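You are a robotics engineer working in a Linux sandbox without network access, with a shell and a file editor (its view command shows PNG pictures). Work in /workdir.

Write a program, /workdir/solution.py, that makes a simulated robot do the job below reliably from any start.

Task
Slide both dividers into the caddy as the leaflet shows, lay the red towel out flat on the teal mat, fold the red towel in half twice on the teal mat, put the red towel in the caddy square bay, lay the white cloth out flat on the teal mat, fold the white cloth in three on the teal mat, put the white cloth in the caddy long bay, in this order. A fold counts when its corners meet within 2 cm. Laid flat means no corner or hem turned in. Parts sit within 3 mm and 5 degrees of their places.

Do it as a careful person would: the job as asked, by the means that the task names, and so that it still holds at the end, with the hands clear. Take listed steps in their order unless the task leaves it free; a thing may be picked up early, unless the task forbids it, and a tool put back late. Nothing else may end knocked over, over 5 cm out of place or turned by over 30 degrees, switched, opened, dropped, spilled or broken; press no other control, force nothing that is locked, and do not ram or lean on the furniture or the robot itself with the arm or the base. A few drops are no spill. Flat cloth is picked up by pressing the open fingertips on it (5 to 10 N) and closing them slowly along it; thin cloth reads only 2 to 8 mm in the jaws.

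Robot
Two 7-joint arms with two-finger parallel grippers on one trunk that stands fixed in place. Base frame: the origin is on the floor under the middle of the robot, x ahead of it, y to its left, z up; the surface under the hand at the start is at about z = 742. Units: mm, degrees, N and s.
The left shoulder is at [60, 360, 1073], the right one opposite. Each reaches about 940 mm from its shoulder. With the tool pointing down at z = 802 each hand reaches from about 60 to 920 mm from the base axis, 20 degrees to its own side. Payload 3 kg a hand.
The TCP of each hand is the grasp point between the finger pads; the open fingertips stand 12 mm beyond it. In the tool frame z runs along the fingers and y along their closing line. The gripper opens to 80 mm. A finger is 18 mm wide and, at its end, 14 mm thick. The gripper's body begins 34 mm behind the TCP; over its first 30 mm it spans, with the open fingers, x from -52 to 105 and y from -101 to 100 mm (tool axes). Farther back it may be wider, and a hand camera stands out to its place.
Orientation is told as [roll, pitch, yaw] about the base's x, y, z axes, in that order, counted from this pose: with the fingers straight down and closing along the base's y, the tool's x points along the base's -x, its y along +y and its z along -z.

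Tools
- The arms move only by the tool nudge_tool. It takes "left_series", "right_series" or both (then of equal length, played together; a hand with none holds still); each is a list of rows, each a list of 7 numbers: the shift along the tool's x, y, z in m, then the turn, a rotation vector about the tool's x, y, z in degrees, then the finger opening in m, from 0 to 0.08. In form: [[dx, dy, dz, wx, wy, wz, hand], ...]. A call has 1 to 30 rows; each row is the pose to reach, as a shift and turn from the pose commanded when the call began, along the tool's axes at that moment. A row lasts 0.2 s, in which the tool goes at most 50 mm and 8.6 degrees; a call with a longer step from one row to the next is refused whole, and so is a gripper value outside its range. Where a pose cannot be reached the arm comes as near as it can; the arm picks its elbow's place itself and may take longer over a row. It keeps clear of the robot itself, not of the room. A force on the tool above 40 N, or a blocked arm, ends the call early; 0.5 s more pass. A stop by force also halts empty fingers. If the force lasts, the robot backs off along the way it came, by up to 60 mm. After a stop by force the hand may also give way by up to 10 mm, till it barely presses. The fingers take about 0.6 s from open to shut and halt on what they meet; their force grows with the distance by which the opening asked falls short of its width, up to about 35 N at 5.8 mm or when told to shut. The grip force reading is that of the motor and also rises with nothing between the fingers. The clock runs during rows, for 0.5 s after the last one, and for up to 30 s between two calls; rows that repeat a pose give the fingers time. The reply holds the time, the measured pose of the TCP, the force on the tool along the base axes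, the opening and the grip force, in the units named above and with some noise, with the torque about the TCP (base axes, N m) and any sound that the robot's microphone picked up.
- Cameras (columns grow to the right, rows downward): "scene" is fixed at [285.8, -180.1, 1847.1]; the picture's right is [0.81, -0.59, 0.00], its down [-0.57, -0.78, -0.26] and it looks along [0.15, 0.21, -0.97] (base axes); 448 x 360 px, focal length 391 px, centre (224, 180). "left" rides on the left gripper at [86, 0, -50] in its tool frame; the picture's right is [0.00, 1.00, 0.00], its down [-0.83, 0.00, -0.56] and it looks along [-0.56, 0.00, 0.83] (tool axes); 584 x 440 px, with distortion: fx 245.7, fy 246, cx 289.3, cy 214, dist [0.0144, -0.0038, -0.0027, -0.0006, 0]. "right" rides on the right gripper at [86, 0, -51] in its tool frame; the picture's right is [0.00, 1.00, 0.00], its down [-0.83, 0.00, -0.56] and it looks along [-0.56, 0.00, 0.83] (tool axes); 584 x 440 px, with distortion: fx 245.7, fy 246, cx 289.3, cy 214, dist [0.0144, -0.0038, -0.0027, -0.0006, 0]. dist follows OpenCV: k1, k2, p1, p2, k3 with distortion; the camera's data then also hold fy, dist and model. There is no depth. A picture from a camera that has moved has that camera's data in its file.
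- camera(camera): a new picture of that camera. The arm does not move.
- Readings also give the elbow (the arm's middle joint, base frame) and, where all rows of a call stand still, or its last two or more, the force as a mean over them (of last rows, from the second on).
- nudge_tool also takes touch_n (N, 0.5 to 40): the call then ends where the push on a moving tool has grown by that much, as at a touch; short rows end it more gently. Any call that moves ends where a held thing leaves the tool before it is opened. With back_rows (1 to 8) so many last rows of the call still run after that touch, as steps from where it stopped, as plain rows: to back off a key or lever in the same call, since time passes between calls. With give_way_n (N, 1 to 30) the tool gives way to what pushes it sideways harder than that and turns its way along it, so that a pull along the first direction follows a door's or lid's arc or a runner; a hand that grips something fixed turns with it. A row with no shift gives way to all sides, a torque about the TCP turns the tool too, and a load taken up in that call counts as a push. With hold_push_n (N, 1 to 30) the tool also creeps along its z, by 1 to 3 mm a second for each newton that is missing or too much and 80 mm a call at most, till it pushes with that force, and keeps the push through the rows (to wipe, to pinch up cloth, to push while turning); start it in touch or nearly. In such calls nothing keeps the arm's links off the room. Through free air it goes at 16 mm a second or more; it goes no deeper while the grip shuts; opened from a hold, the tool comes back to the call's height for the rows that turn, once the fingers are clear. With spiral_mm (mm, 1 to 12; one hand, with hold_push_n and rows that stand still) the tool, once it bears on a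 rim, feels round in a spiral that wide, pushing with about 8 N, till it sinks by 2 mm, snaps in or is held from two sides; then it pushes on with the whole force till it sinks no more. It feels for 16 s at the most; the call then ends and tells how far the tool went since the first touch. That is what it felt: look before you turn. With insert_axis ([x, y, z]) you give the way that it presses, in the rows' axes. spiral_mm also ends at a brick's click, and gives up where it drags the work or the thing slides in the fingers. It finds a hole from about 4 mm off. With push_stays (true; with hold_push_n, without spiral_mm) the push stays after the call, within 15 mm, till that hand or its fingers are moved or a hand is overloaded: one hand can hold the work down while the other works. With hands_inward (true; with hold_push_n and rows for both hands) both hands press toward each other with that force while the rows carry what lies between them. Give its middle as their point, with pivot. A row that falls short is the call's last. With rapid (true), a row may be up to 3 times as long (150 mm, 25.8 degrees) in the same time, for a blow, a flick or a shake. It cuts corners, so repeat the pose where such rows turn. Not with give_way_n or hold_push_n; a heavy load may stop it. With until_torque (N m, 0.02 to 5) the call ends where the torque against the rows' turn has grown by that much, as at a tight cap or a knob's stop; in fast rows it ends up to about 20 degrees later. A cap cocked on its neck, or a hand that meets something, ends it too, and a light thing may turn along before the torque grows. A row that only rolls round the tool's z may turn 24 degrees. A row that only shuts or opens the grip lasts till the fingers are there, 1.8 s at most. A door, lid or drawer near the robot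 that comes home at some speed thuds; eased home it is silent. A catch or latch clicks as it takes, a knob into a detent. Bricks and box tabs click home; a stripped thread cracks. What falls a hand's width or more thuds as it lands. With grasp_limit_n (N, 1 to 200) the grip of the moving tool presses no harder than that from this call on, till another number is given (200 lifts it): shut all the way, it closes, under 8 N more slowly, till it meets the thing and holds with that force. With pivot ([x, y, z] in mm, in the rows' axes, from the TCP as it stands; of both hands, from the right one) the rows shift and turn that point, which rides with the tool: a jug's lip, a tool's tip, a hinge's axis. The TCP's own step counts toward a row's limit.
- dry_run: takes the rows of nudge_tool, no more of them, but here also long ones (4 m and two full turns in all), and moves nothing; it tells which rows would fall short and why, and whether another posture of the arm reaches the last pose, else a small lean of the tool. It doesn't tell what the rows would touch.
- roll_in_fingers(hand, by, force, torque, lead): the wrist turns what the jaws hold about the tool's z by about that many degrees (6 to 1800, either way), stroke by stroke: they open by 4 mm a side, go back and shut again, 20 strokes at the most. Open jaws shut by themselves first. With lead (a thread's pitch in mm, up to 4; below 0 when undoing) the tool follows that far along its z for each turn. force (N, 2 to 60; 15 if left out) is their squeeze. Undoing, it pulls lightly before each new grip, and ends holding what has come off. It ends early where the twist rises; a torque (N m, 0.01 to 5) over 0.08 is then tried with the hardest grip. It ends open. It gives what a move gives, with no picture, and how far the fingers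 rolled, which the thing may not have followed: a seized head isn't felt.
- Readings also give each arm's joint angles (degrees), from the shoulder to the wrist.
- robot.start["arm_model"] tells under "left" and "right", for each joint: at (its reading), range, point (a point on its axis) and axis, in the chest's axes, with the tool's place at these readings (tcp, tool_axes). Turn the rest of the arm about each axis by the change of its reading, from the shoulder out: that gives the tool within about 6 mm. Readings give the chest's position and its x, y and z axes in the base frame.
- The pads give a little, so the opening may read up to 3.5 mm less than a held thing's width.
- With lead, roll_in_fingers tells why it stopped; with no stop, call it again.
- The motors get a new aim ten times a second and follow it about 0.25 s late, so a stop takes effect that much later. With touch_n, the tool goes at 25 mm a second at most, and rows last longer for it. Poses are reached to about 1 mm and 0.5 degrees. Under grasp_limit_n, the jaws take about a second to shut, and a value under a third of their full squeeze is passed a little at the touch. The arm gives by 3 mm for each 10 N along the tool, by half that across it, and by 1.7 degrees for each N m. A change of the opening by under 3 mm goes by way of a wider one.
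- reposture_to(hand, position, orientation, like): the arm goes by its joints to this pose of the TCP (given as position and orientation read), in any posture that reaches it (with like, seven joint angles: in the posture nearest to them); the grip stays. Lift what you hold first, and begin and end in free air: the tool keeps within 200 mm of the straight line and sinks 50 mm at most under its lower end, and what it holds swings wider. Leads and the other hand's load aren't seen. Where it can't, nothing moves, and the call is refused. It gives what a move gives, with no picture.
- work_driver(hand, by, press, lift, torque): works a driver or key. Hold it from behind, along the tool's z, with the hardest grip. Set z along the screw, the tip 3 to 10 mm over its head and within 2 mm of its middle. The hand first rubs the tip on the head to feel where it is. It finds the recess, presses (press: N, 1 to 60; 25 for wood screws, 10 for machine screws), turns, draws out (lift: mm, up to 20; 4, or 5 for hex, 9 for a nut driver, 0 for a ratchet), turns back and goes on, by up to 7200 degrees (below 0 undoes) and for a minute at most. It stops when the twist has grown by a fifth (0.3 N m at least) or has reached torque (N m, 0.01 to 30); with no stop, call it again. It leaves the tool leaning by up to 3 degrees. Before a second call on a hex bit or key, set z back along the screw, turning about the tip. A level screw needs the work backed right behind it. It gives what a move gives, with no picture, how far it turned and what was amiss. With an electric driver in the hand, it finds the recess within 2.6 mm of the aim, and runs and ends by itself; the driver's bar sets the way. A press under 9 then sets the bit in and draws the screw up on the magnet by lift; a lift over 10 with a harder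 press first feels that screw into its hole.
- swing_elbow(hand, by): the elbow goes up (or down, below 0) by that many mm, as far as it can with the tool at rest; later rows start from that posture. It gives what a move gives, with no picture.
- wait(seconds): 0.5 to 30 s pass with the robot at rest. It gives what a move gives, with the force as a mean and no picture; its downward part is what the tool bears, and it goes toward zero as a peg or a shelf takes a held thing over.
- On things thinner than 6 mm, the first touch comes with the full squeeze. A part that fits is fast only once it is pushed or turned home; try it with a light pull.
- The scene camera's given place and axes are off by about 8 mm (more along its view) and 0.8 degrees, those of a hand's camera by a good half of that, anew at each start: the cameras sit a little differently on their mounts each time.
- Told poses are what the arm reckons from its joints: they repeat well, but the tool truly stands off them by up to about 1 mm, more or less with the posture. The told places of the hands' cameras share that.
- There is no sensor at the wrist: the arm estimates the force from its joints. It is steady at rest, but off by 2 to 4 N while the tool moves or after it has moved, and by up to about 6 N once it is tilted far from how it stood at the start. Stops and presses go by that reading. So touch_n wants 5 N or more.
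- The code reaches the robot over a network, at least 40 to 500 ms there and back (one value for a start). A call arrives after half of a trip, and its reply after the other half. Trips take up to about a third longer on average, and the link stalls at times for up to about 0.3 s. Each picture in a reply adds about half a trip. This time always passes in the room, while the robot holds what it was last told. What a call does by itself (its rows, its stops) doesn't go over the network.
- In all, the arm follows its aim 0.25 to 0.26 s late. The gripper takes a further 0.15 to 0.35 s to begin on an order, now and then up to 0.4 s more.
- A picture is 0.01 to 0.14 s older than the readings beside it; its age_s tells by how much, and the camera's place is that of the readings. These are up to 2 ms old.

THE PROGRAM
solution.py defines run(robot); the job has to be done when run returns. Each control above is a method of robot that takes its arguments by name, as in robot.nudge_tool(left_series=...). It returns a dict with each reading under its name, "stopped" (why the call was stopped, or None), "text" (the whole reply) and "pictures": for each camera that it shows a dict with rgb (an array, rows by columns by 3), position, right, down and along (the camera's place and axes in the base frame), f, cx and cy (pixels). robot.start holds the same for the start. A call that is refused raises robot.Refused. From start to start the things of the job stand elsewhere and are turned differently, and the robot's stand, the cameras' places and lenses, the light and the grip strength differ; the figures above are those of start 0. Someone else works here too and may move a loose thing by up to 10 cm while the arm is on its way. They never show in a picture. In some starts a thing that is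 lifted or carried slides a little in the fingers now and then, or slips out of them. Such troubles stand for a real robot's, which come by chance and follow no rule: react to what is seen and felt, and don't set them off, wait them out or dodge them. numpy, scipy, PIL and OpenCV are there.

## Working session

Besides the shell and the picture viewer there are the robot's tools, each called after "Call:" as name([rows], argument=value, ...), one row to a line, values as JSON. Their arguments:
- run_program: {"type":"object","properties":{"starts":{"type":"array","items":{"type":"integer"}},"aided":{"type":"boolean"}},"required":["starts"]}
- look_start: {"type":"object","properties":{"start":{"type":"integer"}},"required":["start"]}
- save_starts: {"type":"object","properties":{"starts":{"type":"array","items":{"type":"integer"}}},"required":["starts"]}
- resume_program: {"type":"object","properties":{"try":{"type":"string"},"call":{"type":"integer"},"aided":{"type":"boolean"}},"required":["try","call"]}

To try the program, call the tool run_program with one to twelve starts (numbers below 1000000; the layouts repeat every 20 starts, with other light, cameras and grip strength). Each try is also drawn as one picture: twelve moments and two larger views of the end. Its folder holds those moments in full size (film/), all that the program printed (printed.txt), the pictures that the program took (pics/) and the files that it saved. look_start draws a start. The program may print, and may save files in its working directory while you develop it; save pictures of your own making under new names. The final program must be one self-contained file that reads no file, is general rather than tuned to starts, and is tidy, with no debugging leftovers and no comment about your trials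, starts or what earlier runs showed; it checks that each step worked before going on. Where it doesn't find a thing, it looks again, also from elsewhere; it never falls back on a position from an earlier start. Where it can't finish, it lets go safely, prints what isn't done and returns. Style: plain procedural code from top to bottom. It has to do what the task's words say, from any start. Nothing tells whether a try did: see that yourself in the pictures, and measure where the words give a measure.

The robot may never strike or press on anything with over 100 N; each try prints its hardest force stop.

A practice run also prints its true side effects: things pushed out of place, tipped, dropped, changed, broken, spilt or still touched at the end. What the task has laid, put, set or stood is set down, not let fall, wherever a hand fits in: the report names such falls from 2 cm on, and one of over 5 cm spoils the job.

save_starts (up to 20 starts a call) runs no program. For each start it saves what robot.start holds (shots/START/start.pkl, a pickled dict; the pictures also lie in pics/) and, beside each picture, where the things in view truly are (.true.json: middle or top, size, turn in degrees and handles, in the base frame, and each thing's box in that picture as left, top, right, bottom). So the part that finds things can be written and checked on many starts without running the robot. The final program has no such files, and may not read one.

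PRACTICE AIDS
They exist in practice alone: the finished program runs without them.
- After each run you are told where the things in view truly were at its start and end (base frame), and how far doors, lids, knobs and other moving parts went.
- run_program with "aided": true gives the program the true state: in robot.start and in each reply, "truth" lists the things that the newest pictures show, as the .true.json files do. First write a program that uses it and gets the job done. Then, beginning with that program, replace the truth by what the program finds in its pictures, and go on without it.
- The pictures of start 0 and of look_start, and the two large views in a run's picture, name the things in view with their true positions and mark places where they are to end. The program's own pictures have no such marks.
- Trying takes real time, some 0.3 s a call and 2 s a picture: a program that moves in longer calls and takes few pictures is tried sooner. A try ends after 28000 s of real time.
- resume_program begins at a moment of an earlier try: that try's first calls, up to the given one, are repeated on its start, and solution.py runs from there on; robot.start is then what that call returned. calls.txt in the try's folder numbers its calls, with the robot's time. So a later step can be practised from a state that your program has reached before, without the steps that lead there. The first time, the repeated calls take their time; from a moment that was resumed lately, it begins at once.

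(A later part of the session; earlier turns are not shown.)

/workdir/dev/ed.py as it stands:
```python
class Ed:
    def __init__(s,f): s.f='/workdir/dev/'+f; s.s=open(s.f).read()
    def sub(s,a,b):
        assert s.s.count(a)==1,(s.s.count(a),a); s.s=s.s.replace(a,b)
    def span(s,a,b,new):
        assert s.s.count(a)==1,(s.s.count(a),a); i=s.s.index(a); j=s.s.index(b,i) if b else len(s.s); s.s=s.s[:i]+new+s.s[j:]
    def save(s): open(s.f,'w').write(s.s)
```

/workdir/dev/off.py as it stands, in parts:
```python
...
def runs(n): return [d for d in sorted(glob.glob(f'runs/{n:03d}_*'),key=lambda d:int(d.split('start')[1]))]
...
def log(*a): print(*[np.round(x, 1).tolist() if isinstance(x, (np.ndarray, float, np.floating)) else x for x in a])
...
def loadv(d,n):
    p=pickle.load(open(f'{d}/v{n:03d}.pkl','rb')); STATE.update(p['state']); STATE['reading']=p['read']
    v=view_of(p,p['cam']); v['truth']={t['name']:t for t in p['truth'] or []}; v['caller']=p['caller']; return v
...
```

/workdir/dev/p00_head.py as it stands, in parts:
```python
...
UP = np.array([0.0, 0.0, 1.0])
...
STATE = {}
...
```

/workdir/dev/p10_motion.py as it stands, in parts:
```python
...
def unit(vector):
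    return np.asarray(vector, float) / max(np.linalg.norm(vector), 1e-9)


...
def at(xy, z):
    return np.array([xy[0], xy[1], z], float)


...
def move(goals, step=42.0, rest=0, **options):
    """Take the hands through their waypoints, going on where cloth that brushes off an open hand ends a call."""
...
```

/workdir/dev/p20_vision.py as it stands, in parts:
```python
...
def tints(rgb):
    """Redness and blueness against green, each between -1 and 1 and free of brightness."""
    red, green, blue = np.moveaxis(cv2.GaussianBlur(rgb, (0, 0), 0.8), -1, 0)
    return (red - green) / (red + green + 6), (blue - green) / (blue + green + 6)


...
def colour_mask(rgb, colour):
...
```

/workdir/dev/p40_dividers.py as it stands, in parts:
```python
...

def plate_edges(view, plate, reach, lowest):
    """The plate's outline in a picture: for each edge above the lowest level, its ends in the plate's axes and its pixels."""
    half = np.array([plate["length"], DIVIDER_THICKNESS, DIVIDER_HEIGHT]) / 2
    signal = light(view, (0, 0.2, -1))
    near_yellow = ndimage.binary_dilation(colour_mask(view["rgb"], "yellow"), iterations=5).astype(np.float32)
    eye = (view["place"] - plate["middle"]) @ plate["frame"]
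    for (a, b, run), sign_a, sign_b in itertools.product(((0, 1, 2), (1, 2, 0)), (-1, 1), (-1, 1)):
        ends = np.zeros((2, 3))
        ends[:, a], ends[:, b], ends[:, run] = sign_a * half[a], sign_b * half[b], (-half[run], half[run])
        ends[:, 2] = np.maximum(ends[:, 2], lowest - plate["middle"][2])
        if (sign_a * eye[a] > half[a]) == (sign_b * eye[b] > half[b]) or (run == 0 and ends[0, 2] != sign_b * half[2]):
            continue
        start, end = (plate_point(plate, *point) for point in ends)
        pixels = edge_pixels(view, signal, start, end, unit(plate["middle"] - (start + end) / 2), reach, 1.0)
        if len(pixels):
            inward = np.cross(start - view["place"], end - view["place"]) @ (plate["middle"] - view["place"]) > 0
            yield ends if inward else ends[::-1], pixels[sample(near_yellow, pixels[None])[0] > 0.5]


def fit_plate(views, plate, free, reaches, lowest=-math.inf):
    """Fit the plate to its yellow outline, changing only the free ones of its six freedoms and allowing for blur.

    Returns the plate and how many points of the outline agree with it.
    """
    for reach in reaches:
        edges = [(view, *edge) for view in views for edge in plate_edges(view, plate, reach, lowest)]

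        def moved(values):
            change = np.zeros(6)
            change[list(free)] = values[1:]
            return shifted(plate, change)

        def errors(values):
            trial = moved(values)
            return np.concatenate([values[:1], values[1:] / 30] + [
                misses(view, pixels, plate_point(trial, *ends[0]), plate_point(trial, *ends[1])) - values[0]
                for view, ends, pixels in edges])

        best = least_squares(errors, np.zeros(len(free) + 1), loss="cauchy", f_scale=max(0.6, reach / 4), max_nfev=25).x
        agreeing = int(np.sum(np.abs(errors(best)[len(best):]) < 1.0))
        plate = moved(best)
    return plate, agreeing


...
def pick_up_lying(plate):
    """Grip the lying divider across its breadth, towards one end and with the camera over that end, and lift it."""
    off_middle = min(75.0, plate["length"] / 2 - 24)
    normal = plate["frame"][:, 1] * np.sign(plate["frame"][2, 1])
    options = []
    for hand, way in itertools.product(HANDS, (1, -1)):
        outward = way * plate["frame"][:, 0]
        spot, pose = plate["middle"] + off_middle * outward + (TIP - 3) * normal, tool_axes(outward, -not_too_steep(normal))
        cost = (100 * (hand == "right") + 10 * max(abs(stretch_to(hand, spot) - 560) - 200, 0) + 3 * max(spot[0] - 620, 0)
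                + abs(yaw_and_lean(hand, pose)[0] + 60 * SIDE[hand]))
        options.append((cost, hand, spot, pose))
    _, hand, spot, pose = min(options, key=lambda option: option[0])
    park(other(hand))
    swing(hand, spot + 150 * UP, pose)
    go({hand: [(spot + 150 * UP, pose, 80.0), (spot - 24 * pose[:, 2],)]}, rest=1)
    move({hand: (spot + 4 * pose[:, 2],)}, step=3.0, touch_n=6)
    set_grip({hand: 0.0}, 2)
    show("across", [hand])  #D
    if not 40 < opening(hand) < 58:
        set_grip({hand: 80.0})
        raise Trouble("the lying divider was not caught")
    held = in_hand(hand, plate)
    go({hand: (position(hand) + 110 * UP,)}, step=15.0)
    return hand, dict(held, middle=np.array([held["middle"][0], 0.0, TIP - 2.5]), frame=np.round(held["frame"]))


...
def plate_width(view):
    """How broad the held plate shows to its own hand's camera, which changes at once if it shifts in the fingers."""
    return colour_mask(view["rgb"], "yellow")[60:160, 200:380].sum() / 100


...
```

View /workdir/v/a.png

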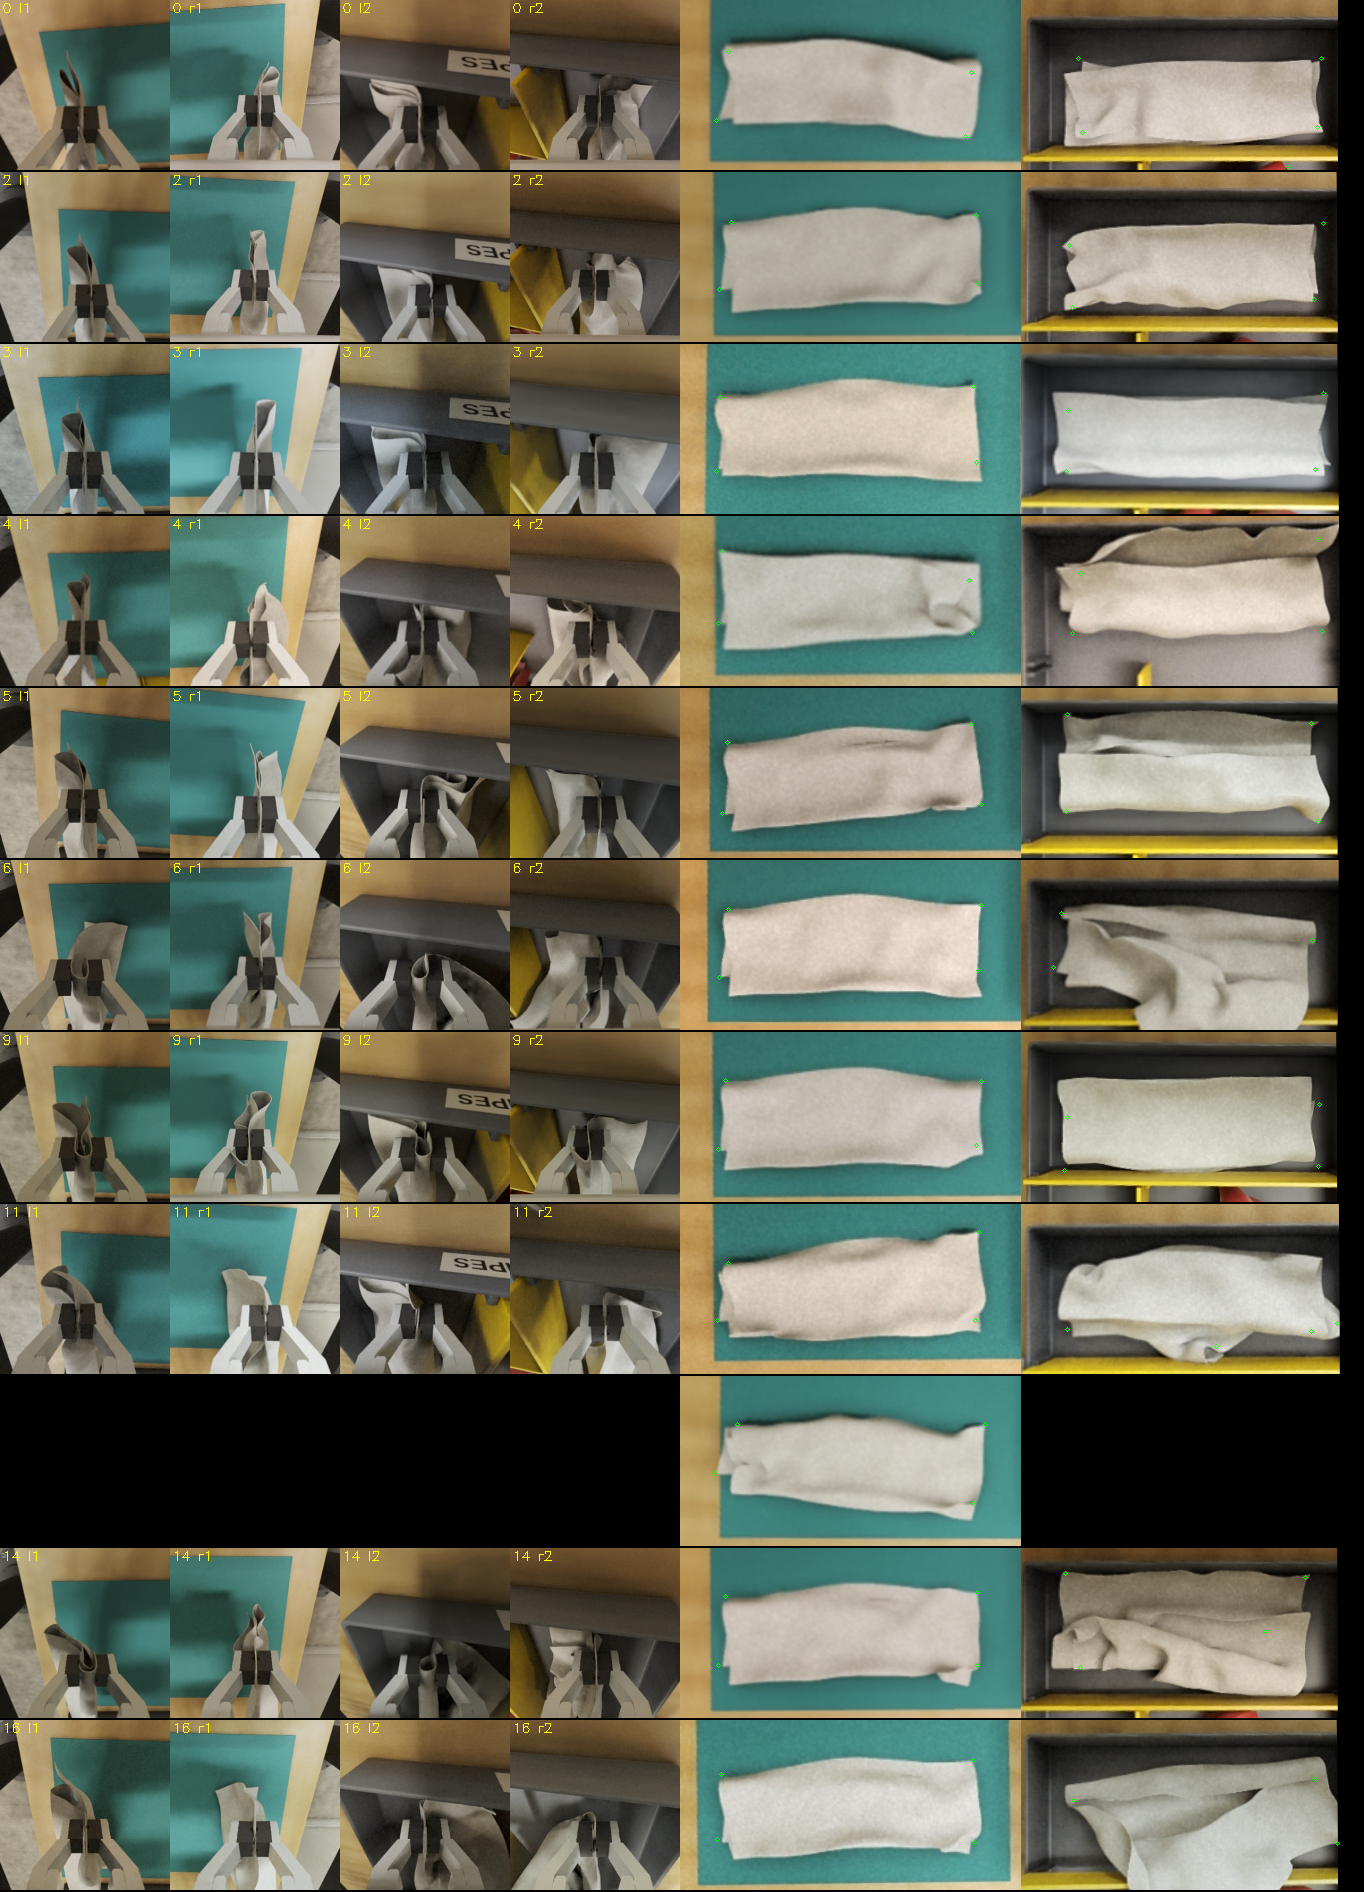

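```bash
cd /workdir; for s in 4 12 16; do echo == $s; awk '/VAR white/{p=1} p' runs/032_start$s/log.txt | grep -v "look " | cut -c1-200 | head -60; done
```

```text
== 4
[110|189] VAR white {'zover': -8, 'steady': 0, 'bite': (34, 28, 44, 30)}
[112|190] swung left [-2, 28, 0, 80, -1, 91, -1] 
[116|197] CLOTH 6  [639.5, 306.2] 79.5 LxW 175.2 165.6 gap 49.9 area% 31.8
[116|197]  white cloth [[575, 381, 741], [577, 242, 741], [705, 212, 741], [681, 391, 741]] open 36.0 top 792.0
[116|197] sides [171.8, 160.3, 100.7, 145.4] 21490.9
[116|197] FETCH [635.3, 283.8] [-145.1, -37.9] left
[120|200] swung left [-11, 19, 19, 120, -9, 41, -67] 
[133|238] pinched l: [636.8, 283.9, 755.2] [0.0, -0.2, -81.4] F[0.8, -1.5, 8.6] w2.5 g26.6 
[135|245] raised 2.5 face
[148|274] CLOTH 8  [507.3, 275.1] -6.0 LxW 191.5 172.8 gap 68.3 area% 34.1
[148|274]  white cloth [[433, 373, 741], [474, 220, 751], [598, 206, 741], [532, 362, 741]] open 38.0 top 784.0
[148|274] sides [166.8, 163.1, 99.7, 154.1] 23079.1
[148|275] LAY [505.9, 331.1] [558.0, 208.6] 22.4 3.9 True
[152|277] swung left [0, 3, 1, 141, 1, 36, -66] 
[163|298] pinched l: [507.1, 331.1, 753.9] [-2.1, -0.2, -67.2] F[3.4, 0.4, 8.4] w2.2 g14.3 
[165|303] raised 2.2 edge
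[170|320] swung right [43, 54, 2, 58, -1, 69, -66] 
[182|354] pinched r: [560.6, 210.1, 755.5] [1.9, 0.0, 112.3] F[6.1, 3.6, 7.4] w0.0 g9.3 
[184|360] raised 0.0 edge
[194|393] pinched r: [560.5, 209.6, 755.3] [1.6, -0.2, 112.4] F[6.5, 4.9, 8.0] w1.8 g26.6 
[196|402] raised 1.8 edge
[207|444] STOP stopped in row 11 (left hand): the force on the tool changed by as much as was asked; the commanded pose now lies on the
[207|444] gap 203.7
[214|462] WALL 206 [394, 158, 1012] [98, -41, -59, 145, -42, 72, -22]
[214|462] STOP stopped in row 1 (left hand): the arm was blocked; the commanded pose is now the measured one
[214|462] TROUBLE stopped in row 1 (left hand): the arm was blocked; the commanded pose is now the measured one
[214|462]  l: [394.4, 158.9, 1012.9] [-0.3, 8.6, -89.2] F[0.9, -0.7, -0.9] w2.2 g14.5 r: [395.1, -48.3, 1015.0] [0.2, 6.9, 90.3] F[0.6, 0.4, -0.2] w1.8 g26.5 stopped in row 1 (left hand): the arm was 
[221|482] WALL 122 [394, 159, 867] [119, -26, -92, 151, -50, 45, -19]
[226|499] WALL 109 [394, 159, 760] [146, -38, -124, 145, -73, 40, -3]
[228|505] WALL 109 [394, 159, 760] [146, -38, -124, 145, -73, 40, -3]
[230|509] WALL 140 [394, 159, 892] [111, -28, -83, 151, -49, 50, -20]
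[234|514] swung left [-7, -28, -9, 155, -5, 52, -42] 
[238|520] swung right [-8, -28, -9, 155, -5, 52, -43] 
[241|523] swung left [-1, 7, 2, 110, 0, 82, 0] 
[250|539] CLOTH 12  [366.9, 62.9] 84.5 LxW 267.8 96.6 gap 20.4 area% 30.9
[250|539]  white cloth [[393, 194, 748], [396, -49, 746], [386, -72, 756], [400, 172, 746]] open 34.0 top 772.0
[250|539] sides [246.5, 74.1, 92.0, 241.5] 20899.9
[250|539] LAY [388.5, 159.9] [361.0, -39.0] -8.4 4.8 True
[254|543] swung left [11, -1, 17, 146, 1, 46, -70] 
[257|546] swung right [39, 0, 4, 145, 2, 35, -40] 
[268|579] pinched l: [391.5, 159.5, 757.3] [-2.0, -0.2, -98.0] F[5.7, -0.2, 8.3] w3.2 g27.4 r: [363.7, -37.8, 756.9] [2.3, -0.6, 81.3] F[6.3, -0.4, 7.9] w7.0 g9.8 
[270|586] raised 3.0 2.5 edge
[279|624] STOP stopped in row 4 (right hand): the force on the tool changed by as much as was asked; the commanded pose now lies on the
[279|624] gap 199.9
[298|668] swung right [-8, -28, -9, 155, -5, 52, -42] 
[302|672] swung left [14, 21, 16, 92, 4, 84, 29] 
[303|675] CLOTH 13  [615.5, 64.3] 89.9 LxW 259.3 115.0 gap 41.5 area% 36.0
[303|675]  white cloth [[647, 143, 743], [646, -39, 750], [652, -66, 744], [636, 171, 752]] open 38.0 top 774.0
[303|675] sides [242.2, 94.0, 60.9, 253.6] 24322.4
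[303|675] LAY [629.6, 165.9] [632.7, -46.5] -2.5 7.5 True
[307|678] swung left [2, 27, 17, 107, -9, 48, -68] 
[311|682] swung right [38, 34, -13, 95, 10, 53, -66] 
[322|706] pinched l: [632.0, 165.3, 756.6] [-1.7, -0.3, -92.5] F[4.7, 0.4, 8.9] w2.5 g27.5 r: [634.5, -46.0, 756.3] [1.6, -0.2, 87.3] F[3.4, -1.1, 7.7] w2.5 g14.6 
[324|713] raised 2.5 2.5 edge
[334|742] STOP stopped in row 4 (left hand): the force on the tool changed by as much as was asked; the commanded pose now lies on the 
[334|742] gap 213.3
[353|778] swung right [-8, -28, -9, 155, -5, 52, -43] 
[357|781] swung left [13, 21, 16, 92, 4, 84, 29] 
[358|784] CLOTH 14  [549.6, 66.4] 84.3 LxW 252.7 222.6 gap 22.3 area% 72.9
[358|784]  white cloth [[481, 203, 741], [435, -45, 743], [637, -68, 751], [635, 172, 754]] open 75.0 top 773.0
== 12
[98|159] VAR white {'zover': -3, 'steady': 0, 'bite': (34, 28, 48, 30)}
[100|160] swung left [-2, 28, 0, 80, 0, 91, -1] 
[103|165] CLOTH 6  [637.8, 306.7] 79.2 LxW 177.2 166.6 gap 50.1 area% 32.4
[103|165]  white cloth [[575, 381, 741], [577, 242, 741], [705, 211, 741], [681, 391, 741]] open 36.0 top 792.0
[103|165] sides [174.3, 161.0, 102.4, 144.4] 21910.3
[103|165] FETCH [633.9, 284.0] [-145.4, -37.0] left
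[106|167] swung left [-11, 19, 19, 120, -9, 41, -67] 
[122|207] pinched l: [635.4, 284.1, 753.2] [-0.1, -0.3, -81.7] F[-0.9, 0.4, 9.8] w2.4 g10.7 
[123|213] raised 2.2 face
[136|237] CLOTH 8  [488.8, 263.7] -81.7 LxW 191.8 191.2 gap 46.6 area% 39.6
[136|237]  white cloth [[496, 366, 741], [472, 222, 744], [596, 194, 743], [576, 343, 741]] open 44.0 top 778.0
[136|237] sides [146.6, 151.7, 183.5, 122.7] 26774.9
[136|237] LAY [537.9, 324.6] [550.7, 197.9] 8.4 2.1 False
[139|240] swung left [-4, 3, 4, 142, 0, 34, -81] 
[143|243] swung right [51, 36, -8, 93, 21, 44, -67] 
[155|275] JOLT l: [538.0, 324.1, 753.9] [-0.1, 0.0, -81.8] F[0.1, 0.8, 2.2] w7.2 g0.0 r: [550.1, 200.1, 757.0] [-0.3, -12.9, 98.7] F[-0.9, 1.1, 1.5] w8.6 g0.1 stopped in row 15 (right hand): the held 
[160|292] pinched l: [538.7, 324.5, 753.5] [-0.4, 0.1, -81.9] F[-0.6, 1.8, 7.8] w0.0 g23.9 r: [551.5, 198.9, 756.8] [-0.1, -13.2, 98.6] F[-1.8, 0.4, 8.7] w1.8 g31.3 
[161|297] raised 0.0 1.8 face
[171|328] pinched l: [538.5, 324.4, 753.9] [-0.3, 0.0, -81.8] F[2.5, 2.0, 9.4] w2.1 g23.1 
[172|333] raised 2.1 face
[176|348] elbow! left 73.7 73.7 [-86, 12, 88, 151, -25, 30, -57]
[178|356] elbow! left 97.1 79.4 [-103, 16, 117, 146, -23, 44, -52]
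[181|365] elbow! left 63.6 23.5 [-124, 8, 149, 139, -7, 48, -58]
[183|372] elbow! left 59.3 59.3 [-117, 18, 145, 144, -15, 53, -51]
[185|376] WALL 141 [393, 167, 1012] [-112, 28, 143, 151, -22, 56, -42]
[186|379] elbow! left 95.7 77.4 [-118, 27, 149, 151, -18, 55, -45]
[188|387] WALL 148 [394, 194, 1012] [-114, 30, 143, 151, -27, 59, -41]
[188|387] STOP stopped in row 10 (right hand): the force on the tool changed by as much as was asked; the commanded pose now lies on th
[188|387] gap 198.7
[189|389] WALL 151 [393, 191, 1013] [-110, 30, 140, 150, -28, 62, -39]
[191|396] WALL 151 [393, 191, 1013] [-109, 30, 140, 150, -28, 62, -38]
[209|450] swung right [-8, -28, -9, 155, -5, 51, -43] 
[213|455] swung left [14, 20, 15, 93, 4, 84, 29] 
[214|457] CLOTH 9  [566.6, 91.9] 85.3 LxW 258.1 241.5 gap 63.1 area% 75.1
[214|457]  white cloth [[458, 229, 741], [437, -23, 743], [678, -34, 751], [608, 199, 743]] open 79.0 top 766.0
[214|457] sides [243.0, 239.6, 176.5, 250.1] 50738.0
[214|457] LAY [493.0, 212.2] [474.4, -9.4] -4.7 1.6 True
[218|461] swung left [8, -1, 11, 149, 0, 34, -74] 
[220|463] swung right [14, 11, 27, 133, -12, 35, -33] 
[229|484] JOLT l: [492.8, 211.0, 754.3] [2.6, 0.0, -94.9] F[0.0, 0.5, 1.7] w2.1 g31.3 r: [474.0, -8.9, 755.6] [-2.4, -0.1, 85.4] F[-1.4, 3.8, 2.8] w1.6 g15.4 stopped in row 20 (left hand): the force o
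[232|492] pinched l: [493.5, 211.9, 753.6] [2.7, -0.1, -94.9] F[-7.8, 0.0, 20.8] w2.1 g31.5 r: [474.2, -9.0, 755.3] [-2.4, -0.1, 85.5] F[-6.7, 0.7, 13.3] w1.6 g16.2 
[234|498] raised 1.9 1.6 edge
[242|523] STOP stopped in row 3 (right hand): the force on the tool changed by as much as was asked; the commanded pose now lies on the
[242|523] gap 216.7
[259|561] swung right [-8, -27, -9, 155, -5, 51, -43] 
[264|567] CLOTH 10  [518.4, 52.3] 0.8 LxW 259.3 257.7 gap 15.9 area% 89.7
[264|567]  white cloth [[389, 176, 743], [409, -61, 743], [640, -70, 744], [634, 181, 743]] open 95.0 top 759.0
[264|567] sides [248.7, 231.3, 243.0, 253.1] 60659.0
[264|567] SMOOTH
[267|569] swung left [5, 19, 17, 119, -18, 46, -54] 
[270|572] swung right [21, 27, 10, 106, -14, 51, -50] 
[283|592] swung right [-6, -28, -11, 156, -6, 51, -42] 
[286|595] swung left [18, 27, 10, 81, 4, 88, 27] 
[287|598] CLOTH 11  [537.6, 52.1] 1.0 LxW 261.2 259.3 gap 12.0 area% 94.7
[287|598]  white cloth [[406, 178, 743], [414, -63, 743], [664, -71, 743], [658, 183, 743]] open 99.0 top 752.0
[290|600] swung left [3, 16, 19, 124, -18, 44, -53] 
[293|603] swung right [19, 23, 12, 113, -14, 48, -49] 
[306|627] pinched l: [573.4, 161.3, 755.8] [0.0, 7.6, -89.1] F[-0.4, -0.4, 8.3] w0.0 g23.9 r: [577.5, -58.6, 756.0] [-0.2, 6.9, 91.0] F[-3.4, 1.1, 8.0] w1.8 g31.1 
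[307|638] raised 0.0 1.8 face
[312|647] FAILED the fingers did not catch the cloth
== 16
[110|180] VAR white {'zover': -3, 'steady': 1, 'bite': (34, 28, 48, 30)}
[112|182] swung left [-1, 28, 0, 80, 0, 91, -1] 
[117|188] CLOTH 6  [637.5, 305.3] 79.8 LxW 175.6 166.2 gap 49.5 area% 31.7
[117|188]  white cloth [[575, 381, 741], [577, 242, 741], [705, 212, 741], [681, 391, 741]] open 36.0 top 792.0
[117|188] sides [172.6, 160.3, 102.6, 143.7] 21415.7
[117|188] FETCH [633.9, 282.6] [-145.1, -37.9] left
[120|190] swung left [-13, 19, 21, 120, -10, 41, -66] 
[133|223] pinched l: [634.1, 282.4, 754.6] [0.1, -0.3, -81.5] F[-0.3, -1.6, 4.5] w1.9 g32.1 
[135|230] raised 1.9 face
[148|259] CLOTH 8  [513.5, 272.6] -7.4 LxW 176.5 168.9 gap 65.8 area% 32.2
[148|259]  white cloth [[443, 360, 741], [462, 208, 741], [592, 179, 743], [541, 358, 741]] open 36.0 top 787.0
[148|259] sides [179.5, 164.1, 96.0, 158.5] 21793.1
[148|259] LAY [509.5, 330.9] [556.5, 194.5] 16.5 2.9 True
[152|262] swung left [0, 4, 3, 140, 0, 37, -71] 
[163|281] pinched l: [509.5, 330.6, 753.6] [-2.4, 0.0, -73.7] F[-0.4, -0.8, 4.3] w1.9 g31.9 
[165|285] raised 1.9 edge
[170|300] swung right [41, 50, 5, 65, -3, 65, -60] 
[181|331] pinched r: [558.5, 194.7, 755.3] [2.6, -0.1, 106.5] F[2.9, 1.8, 5.1] w1.9 g31.8 
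[183|336] raised 1.9 edge
[194|373] STOP stopped in row 10 (left hand): the force on the tool changed by as much as was asked; the commanded pose now lies on the
[194|373] gap 196.0
[210|415] swung right [-8, -28, -9, 155, -5, 52, -43] 
[215|421] CLOTH 9  [527.7, 51.5] -87.3 LxW 247.3 239.3 gap 22.4 area% 73.3
[215|421]  white cloth [[403, 170, 743], [421, -58, 743], [648, -68, 745], [649, 160, 750]] open 78.0 top 771.0
[215|421] sides [239.3, 226.9, 228.6, 225.2] 49558.3
[215|421] LAY [440.8, 157.1] [455.4, -38.2] 5.4 4.3 True
[218|424] swung left [27, -3, 2, 149, -1, 41, -53] 
[221|427] swung right [28, 4, 11, 141, -4, 32, -51] 
[228|440] JOLT l: [419.1, 153.7, 755.4] [2.0, 0.1, -84.5] F[-0.9, -3.5, 2.7] w35.5 g0.9 r: [433.6, -39.7, 755.6] [-2.3, -0.1, 95.9] F[-0.6, -1.2, 1.0] w34.8 g0.3 stopped in row 10 (left hand): the for
[231|447] JOLT l: [421.8, 155.0, 755.2] [2.1, 0.1, -84.4] F[0.2, -0.8, 0.5] w25.9 g0.1 r: [438.0, -39.9, 755.2] [-1.9, -0.1, 95.5] F[0.5, 1.1, 2.2] w25.5 g0.2 stopped in row 10 (left hand): the force 
[234|457] JOLT l: [437.9, 155.4, 755.3] [2.5, 0.1, -84.7] F[-3.6, -1.2, 9.6] w2.2 g32.1 r: [450.8, -38.2, 756.3] [-2.0, 0.2, 95.4] F[-2.6, -0.4, 2.0] w0.0 g10.0 stopped in row 14 (left hand): the forc
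[237|465] JOLT l: [440.0, 158.0, 755.6] [2.1, -0.1, -84.6] F[-0.7, -0.4, 1.3] w2.2 g32.1 r: [453.8, -37.7, 755.7] [-1.9, -0.1, 95.5] F[-4.8, 0.8, 10.0] w0.0 g24.9 stopped in row 10 (left hand): the fo
[239|469] JOLT l: [440.9, 156.4, 756.3] [2.7, 0.0, -84.6] F[1.0, -1.2, 0.9] w2.2 g31.6 r: [454.9, -37.7, 756.1] [-2.6, 0.1, 95.6] F[0.1, -0.5, 1.8] w0.0 g24.8 stopped in row 5 (left hand): the force o
[240|472] pinched l: [441.2, 156.2, 755.5] [2.6, 0.1, -84.6] F[-0.7, -0.6, 1.4] w2.2 g32.2 r: [454.9, -37.4, 756.3] [-2.6, 0.0, 95.6] F[-0.4, 0.7, -0.2] w0.0 g24.9 
[242|477] raised 2.2 0.0 edge
[250|498] JOLT r: [452.1, -38.7, 755.6] [-2.3, -0.2, 95.4] F[-2.0, -0.8, 6.2] w1.9 g6.4 stopped in row 18 (right hand): the force on the tool passed its limit at 40 N (the readings are from after the 
[252|505] JOLT r: [454.1, -37.2, 756.0] [-2.5, 0.1, 95.4] F[-2.1, 1.3, 1.5] w0.0 g25.1 stopped in row 10 (right hand): the force on the tool passed its limit at 40 N (the readings are from after the s
[254|509] JOLT r: [455.0, -39.1, 756.5] [-2.4, 0.1, 95.4] F[-0.8, -0.6, 0.1] w0.0 g24.7 stopped in row 6 (right hand): the force on the tool passed its limit at 40 N (the readings are from after the s
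[257|515] JOLT r: [456.1, -38.7, 755.6] [-2.2, 0.1, 95.5] F[-8.5, -5.0, 23.6] w0.0 g25.0 stopped in row 8 (right hand): the force on the tool passed its limit at 40 N (the readings are from after the 
[260|523] pinched r: [455.4, -38.2, 755.6] [-2.3, -0.2, 95.5] F[-7.3, -5.4, 21.6] w0.0 g25.1 
[262|527] raised 0.0 edge
[270|549] JOLT r: [455.2, -38.4, 755.5] [-2.1, -0.1, 95.2] F[-1.1, -0.5, 2.5] w1.1 g32.5 stopped in row 19 (right hand): the force on the tool passed its limit at 40 N (the readings are from after the
[274|559] pinched r: [455.1, -38.2, 755.4] [-2.1, -0.1, 95.2] F[-4.5, -3.2, 12.9] w1.1 g31.6 stopped in row 1 (right hand): the force on the tool passed its limit at 40 N (the readings are from after 
[275|563] raised 1.1 edge
[286|592] STOP stopped in row 5 (left hand): the force on the tool changed by as much as was asked; the commanded pose now lies on the 
[286|592] gap 199.9
[303|624] swung right [-8, -28, -9, 156, -5, 52, -43] 
[307|626] swung left [14, 21, 16, 92, 4, 84, 29] 
[308|629] CLOTH 10  [516.2, 47.0] 4.2 LxW 259.3 249.6 gap 39.5 area% 84.3
[308|629]  white cloth [[379, 160, 743], [400, -87, 743], [608, -65, 743], [628, 178, 754]] open 89.0 top 771.0
[308|629] sides [237.9, 217.1, 250.1, 243.7] 57003.4
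[308|629] LAY [594.7, 161.7] [588.2, -36.6] -4.4 3.9 True
[312|632] swung left [3, 22, 16, 115, -8, 45, -70] 
[314|633] swung right [40, 28, -11, 105, 9, 49, -62] 
[325|653] pinched l: [597.0, 160.6, 755.7] [-2.2, -0.1, -94.7] F[3.7, -2.8, 5.9] w1.9 g20.4 r: [591.4, -36.9, 756.3] [1.9, -0.6, 85.0] F[3.6, -0.6, 7.2] w2.2 g12.6 
[327|658] raised 1.9 2.2 edge
[336|688] STOP stopped in row 5 (left hand): the force on the tool changed by as much as was asked; the commanded pose now lies on the 
[336|688] gap 208.5
[354|725] swung right [-8, -28, -9, 155, -5, 52, -43] 
[358|727] swung left [13, 20, 16, 93, 4, 84, 28] 
```

```bash
cd /workdir/dev; cat > /tmp/e2.py <<'EOF'
import sys; sys.path.insert(0,'/workdir/dev')
from ed import Ed
e=Ed('p40_dividers.py')
e.sub('''    normal = plate["frame"][:, 1] * np.sign(plate["frame"][2, 1])
    options = []''','''    if abs(plate["frame"][2, 1]) > 0.95 and plate["middle"][2] < STATE["mat"]["z"] + 8:
        along, through = at(unit(plate["frame"][:2, 0]), 0), UP * np.sign(plate["frame"][2, 1])
        plate = dict(plate, middle=at(plate["middle"], STATE["mat"]["z"] + 2), frame=np.column_stack([along, through, np.cross(along, through)]))
    normal = plate["frame"][:, 1] * np.sign(plate["frame"][2, 1])
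    options = []''')
e.sub('''    move({hand: (spot + 4 * pose[:, 2],)}, step=3.0, touch_n=6)
''','''    move({hand: (spot + 8 * pose[:, 2],)}, step=3.0, touch_n=6)
''')
e.sub('''    return colour_mask(view["rgb"], "yellow")[60:160, 200:380].sum() / 100''','''    return (colour_mask(view["rgb"], "yellow") & (tints(view["rgb"])[1] < -0.6))[60:160, 200:380].sum() / 100''')
e.sub('''def plate_edges(view, plate, reach, lowest):
    """The plate's outline in a picture: for each edge above the lowest level, its ends in the plate's axes and its pixels."""''','''def plate_edges(view, plate, reach):
    """The plate's outline in a picture: for each edge, its ends in the plate's axes and its pixels."""''')
e.sub('''        ends[:, 2] = np.maximum(ends[:, 2], lowest - plate["middle"][2])
        if (sign_a * eye[a] > half[a]) == (sign_b * eye[b] > half[b]) or (run == 0 and ends[0, 2] != sign_b * half[2]):''','''        if (sign_a * eye[a] > half[a]) == (sign_b * eye[b] > half[b]):''')
e.sub('def fit_plate(views, plate, free, reaches, lowest=-math.inf):','def fit_plate(views, plate, free, reaches):')
e.sub('plate_edges(view, plate, reach, lowest)]','plate_edges(view, plate, reach)]')
e.save()
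EOF
python3 /tmp/e2.py; grep -n "def colour_mask" -A12 old_p40_a.txt | head; cd /workdir; for d in runs/027_* runs/031_* runs/032_*; do awk '/VAR white/{w=1} w&&/F1/{p=1} p' $d/log.txt | grep -c JOLT; done | tr '\n' ' '; python3 - <<'EOF'
exec(open('/workdir/dev/off.py').read())
for d in runs(42):
    L=[l.split() for l in open(d+'/log.txt')]
    n=[int(l[2]) for l in L if l[1:2]==['look'] and l[4]=='slide_in']
    out=[]
    for a,b in zip(n[::2],n[1::2]):
        va,vb=loadv(d,a),loadv(d,b)
        out.append((round(plate_width(va),1),round(plate_width(vb),1)))
    print(d[-7:],[(float(a),float(b)) for a,b in out])
EOF
```

```text
0 0 0 0 0 0 0 0 0 0 0 0 0 0 0 0 0 0 0 0 0 0 0 0 0 0 0 0 0 0 0 0 0 0 0 0 _start0 [(25.6, 22.2), (22.7, 15.6), (16.3, 8.4), (10.8, 10.2), (24.4, 24.5), (14.9, 14.7), (24.1, 24.4), (15.4, 15.2), (26.0, 25.8)]
_start1 [(18.1, 18.2), (16.8, 19.5), (16.1, 17.4), (19.4, 18.2), (14.6, 13.7)]
_start2 [(5.7, 4.9), (5.6, 4.7), (5.7, 4.9), (5.7, 4.7), (5.8, 3.9), (4.0, 4.0), (6.0, 6.4), (6.0, 6.6), (6.1, 6.3)]
_start4 [(20.1, 20.0), (18.6, 18.9), (18.7, 18.7), (17.1, 17.6)]
_start8 [(18.0, 18.2), (18.6, 18.1)]
_start9 [(20.0, 20.1), (14.8, 15.2)]
start10 [(20.2, 17.8), (18.0, 14.5), (11.4, 7.1), (5.2, 5.4), (20.7, 20.8), (10.3, 12.7)]
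start11 [(20.8, 20.9), (21.7, 32.9), (31.8, 30.1), (13.7, 14.5)]
start13 [(15.7, 10.6), (12.3, 6.1), (8.5, 2.9), (4.4, 4.9), (4.7, 0.4), (2.0, 2.8), (2.1, 1.7)]
start15 [(9.4, 11.0), (9.4, 10.7), (9.5, 11.1), (9.3, 9.8), (19.7, 20.2)]
start16 [(18.3, 15.6), (14.7, 14.7), (20.6, 20.9), (19.0, 18.9)]
start23 [(12.4, 12.5), (12.5, 12.8), (12.2, 12.9), (12.4, 12.5), (20.7, 21.0), (14.1, 16.0), (16.1, 16.5)]
```

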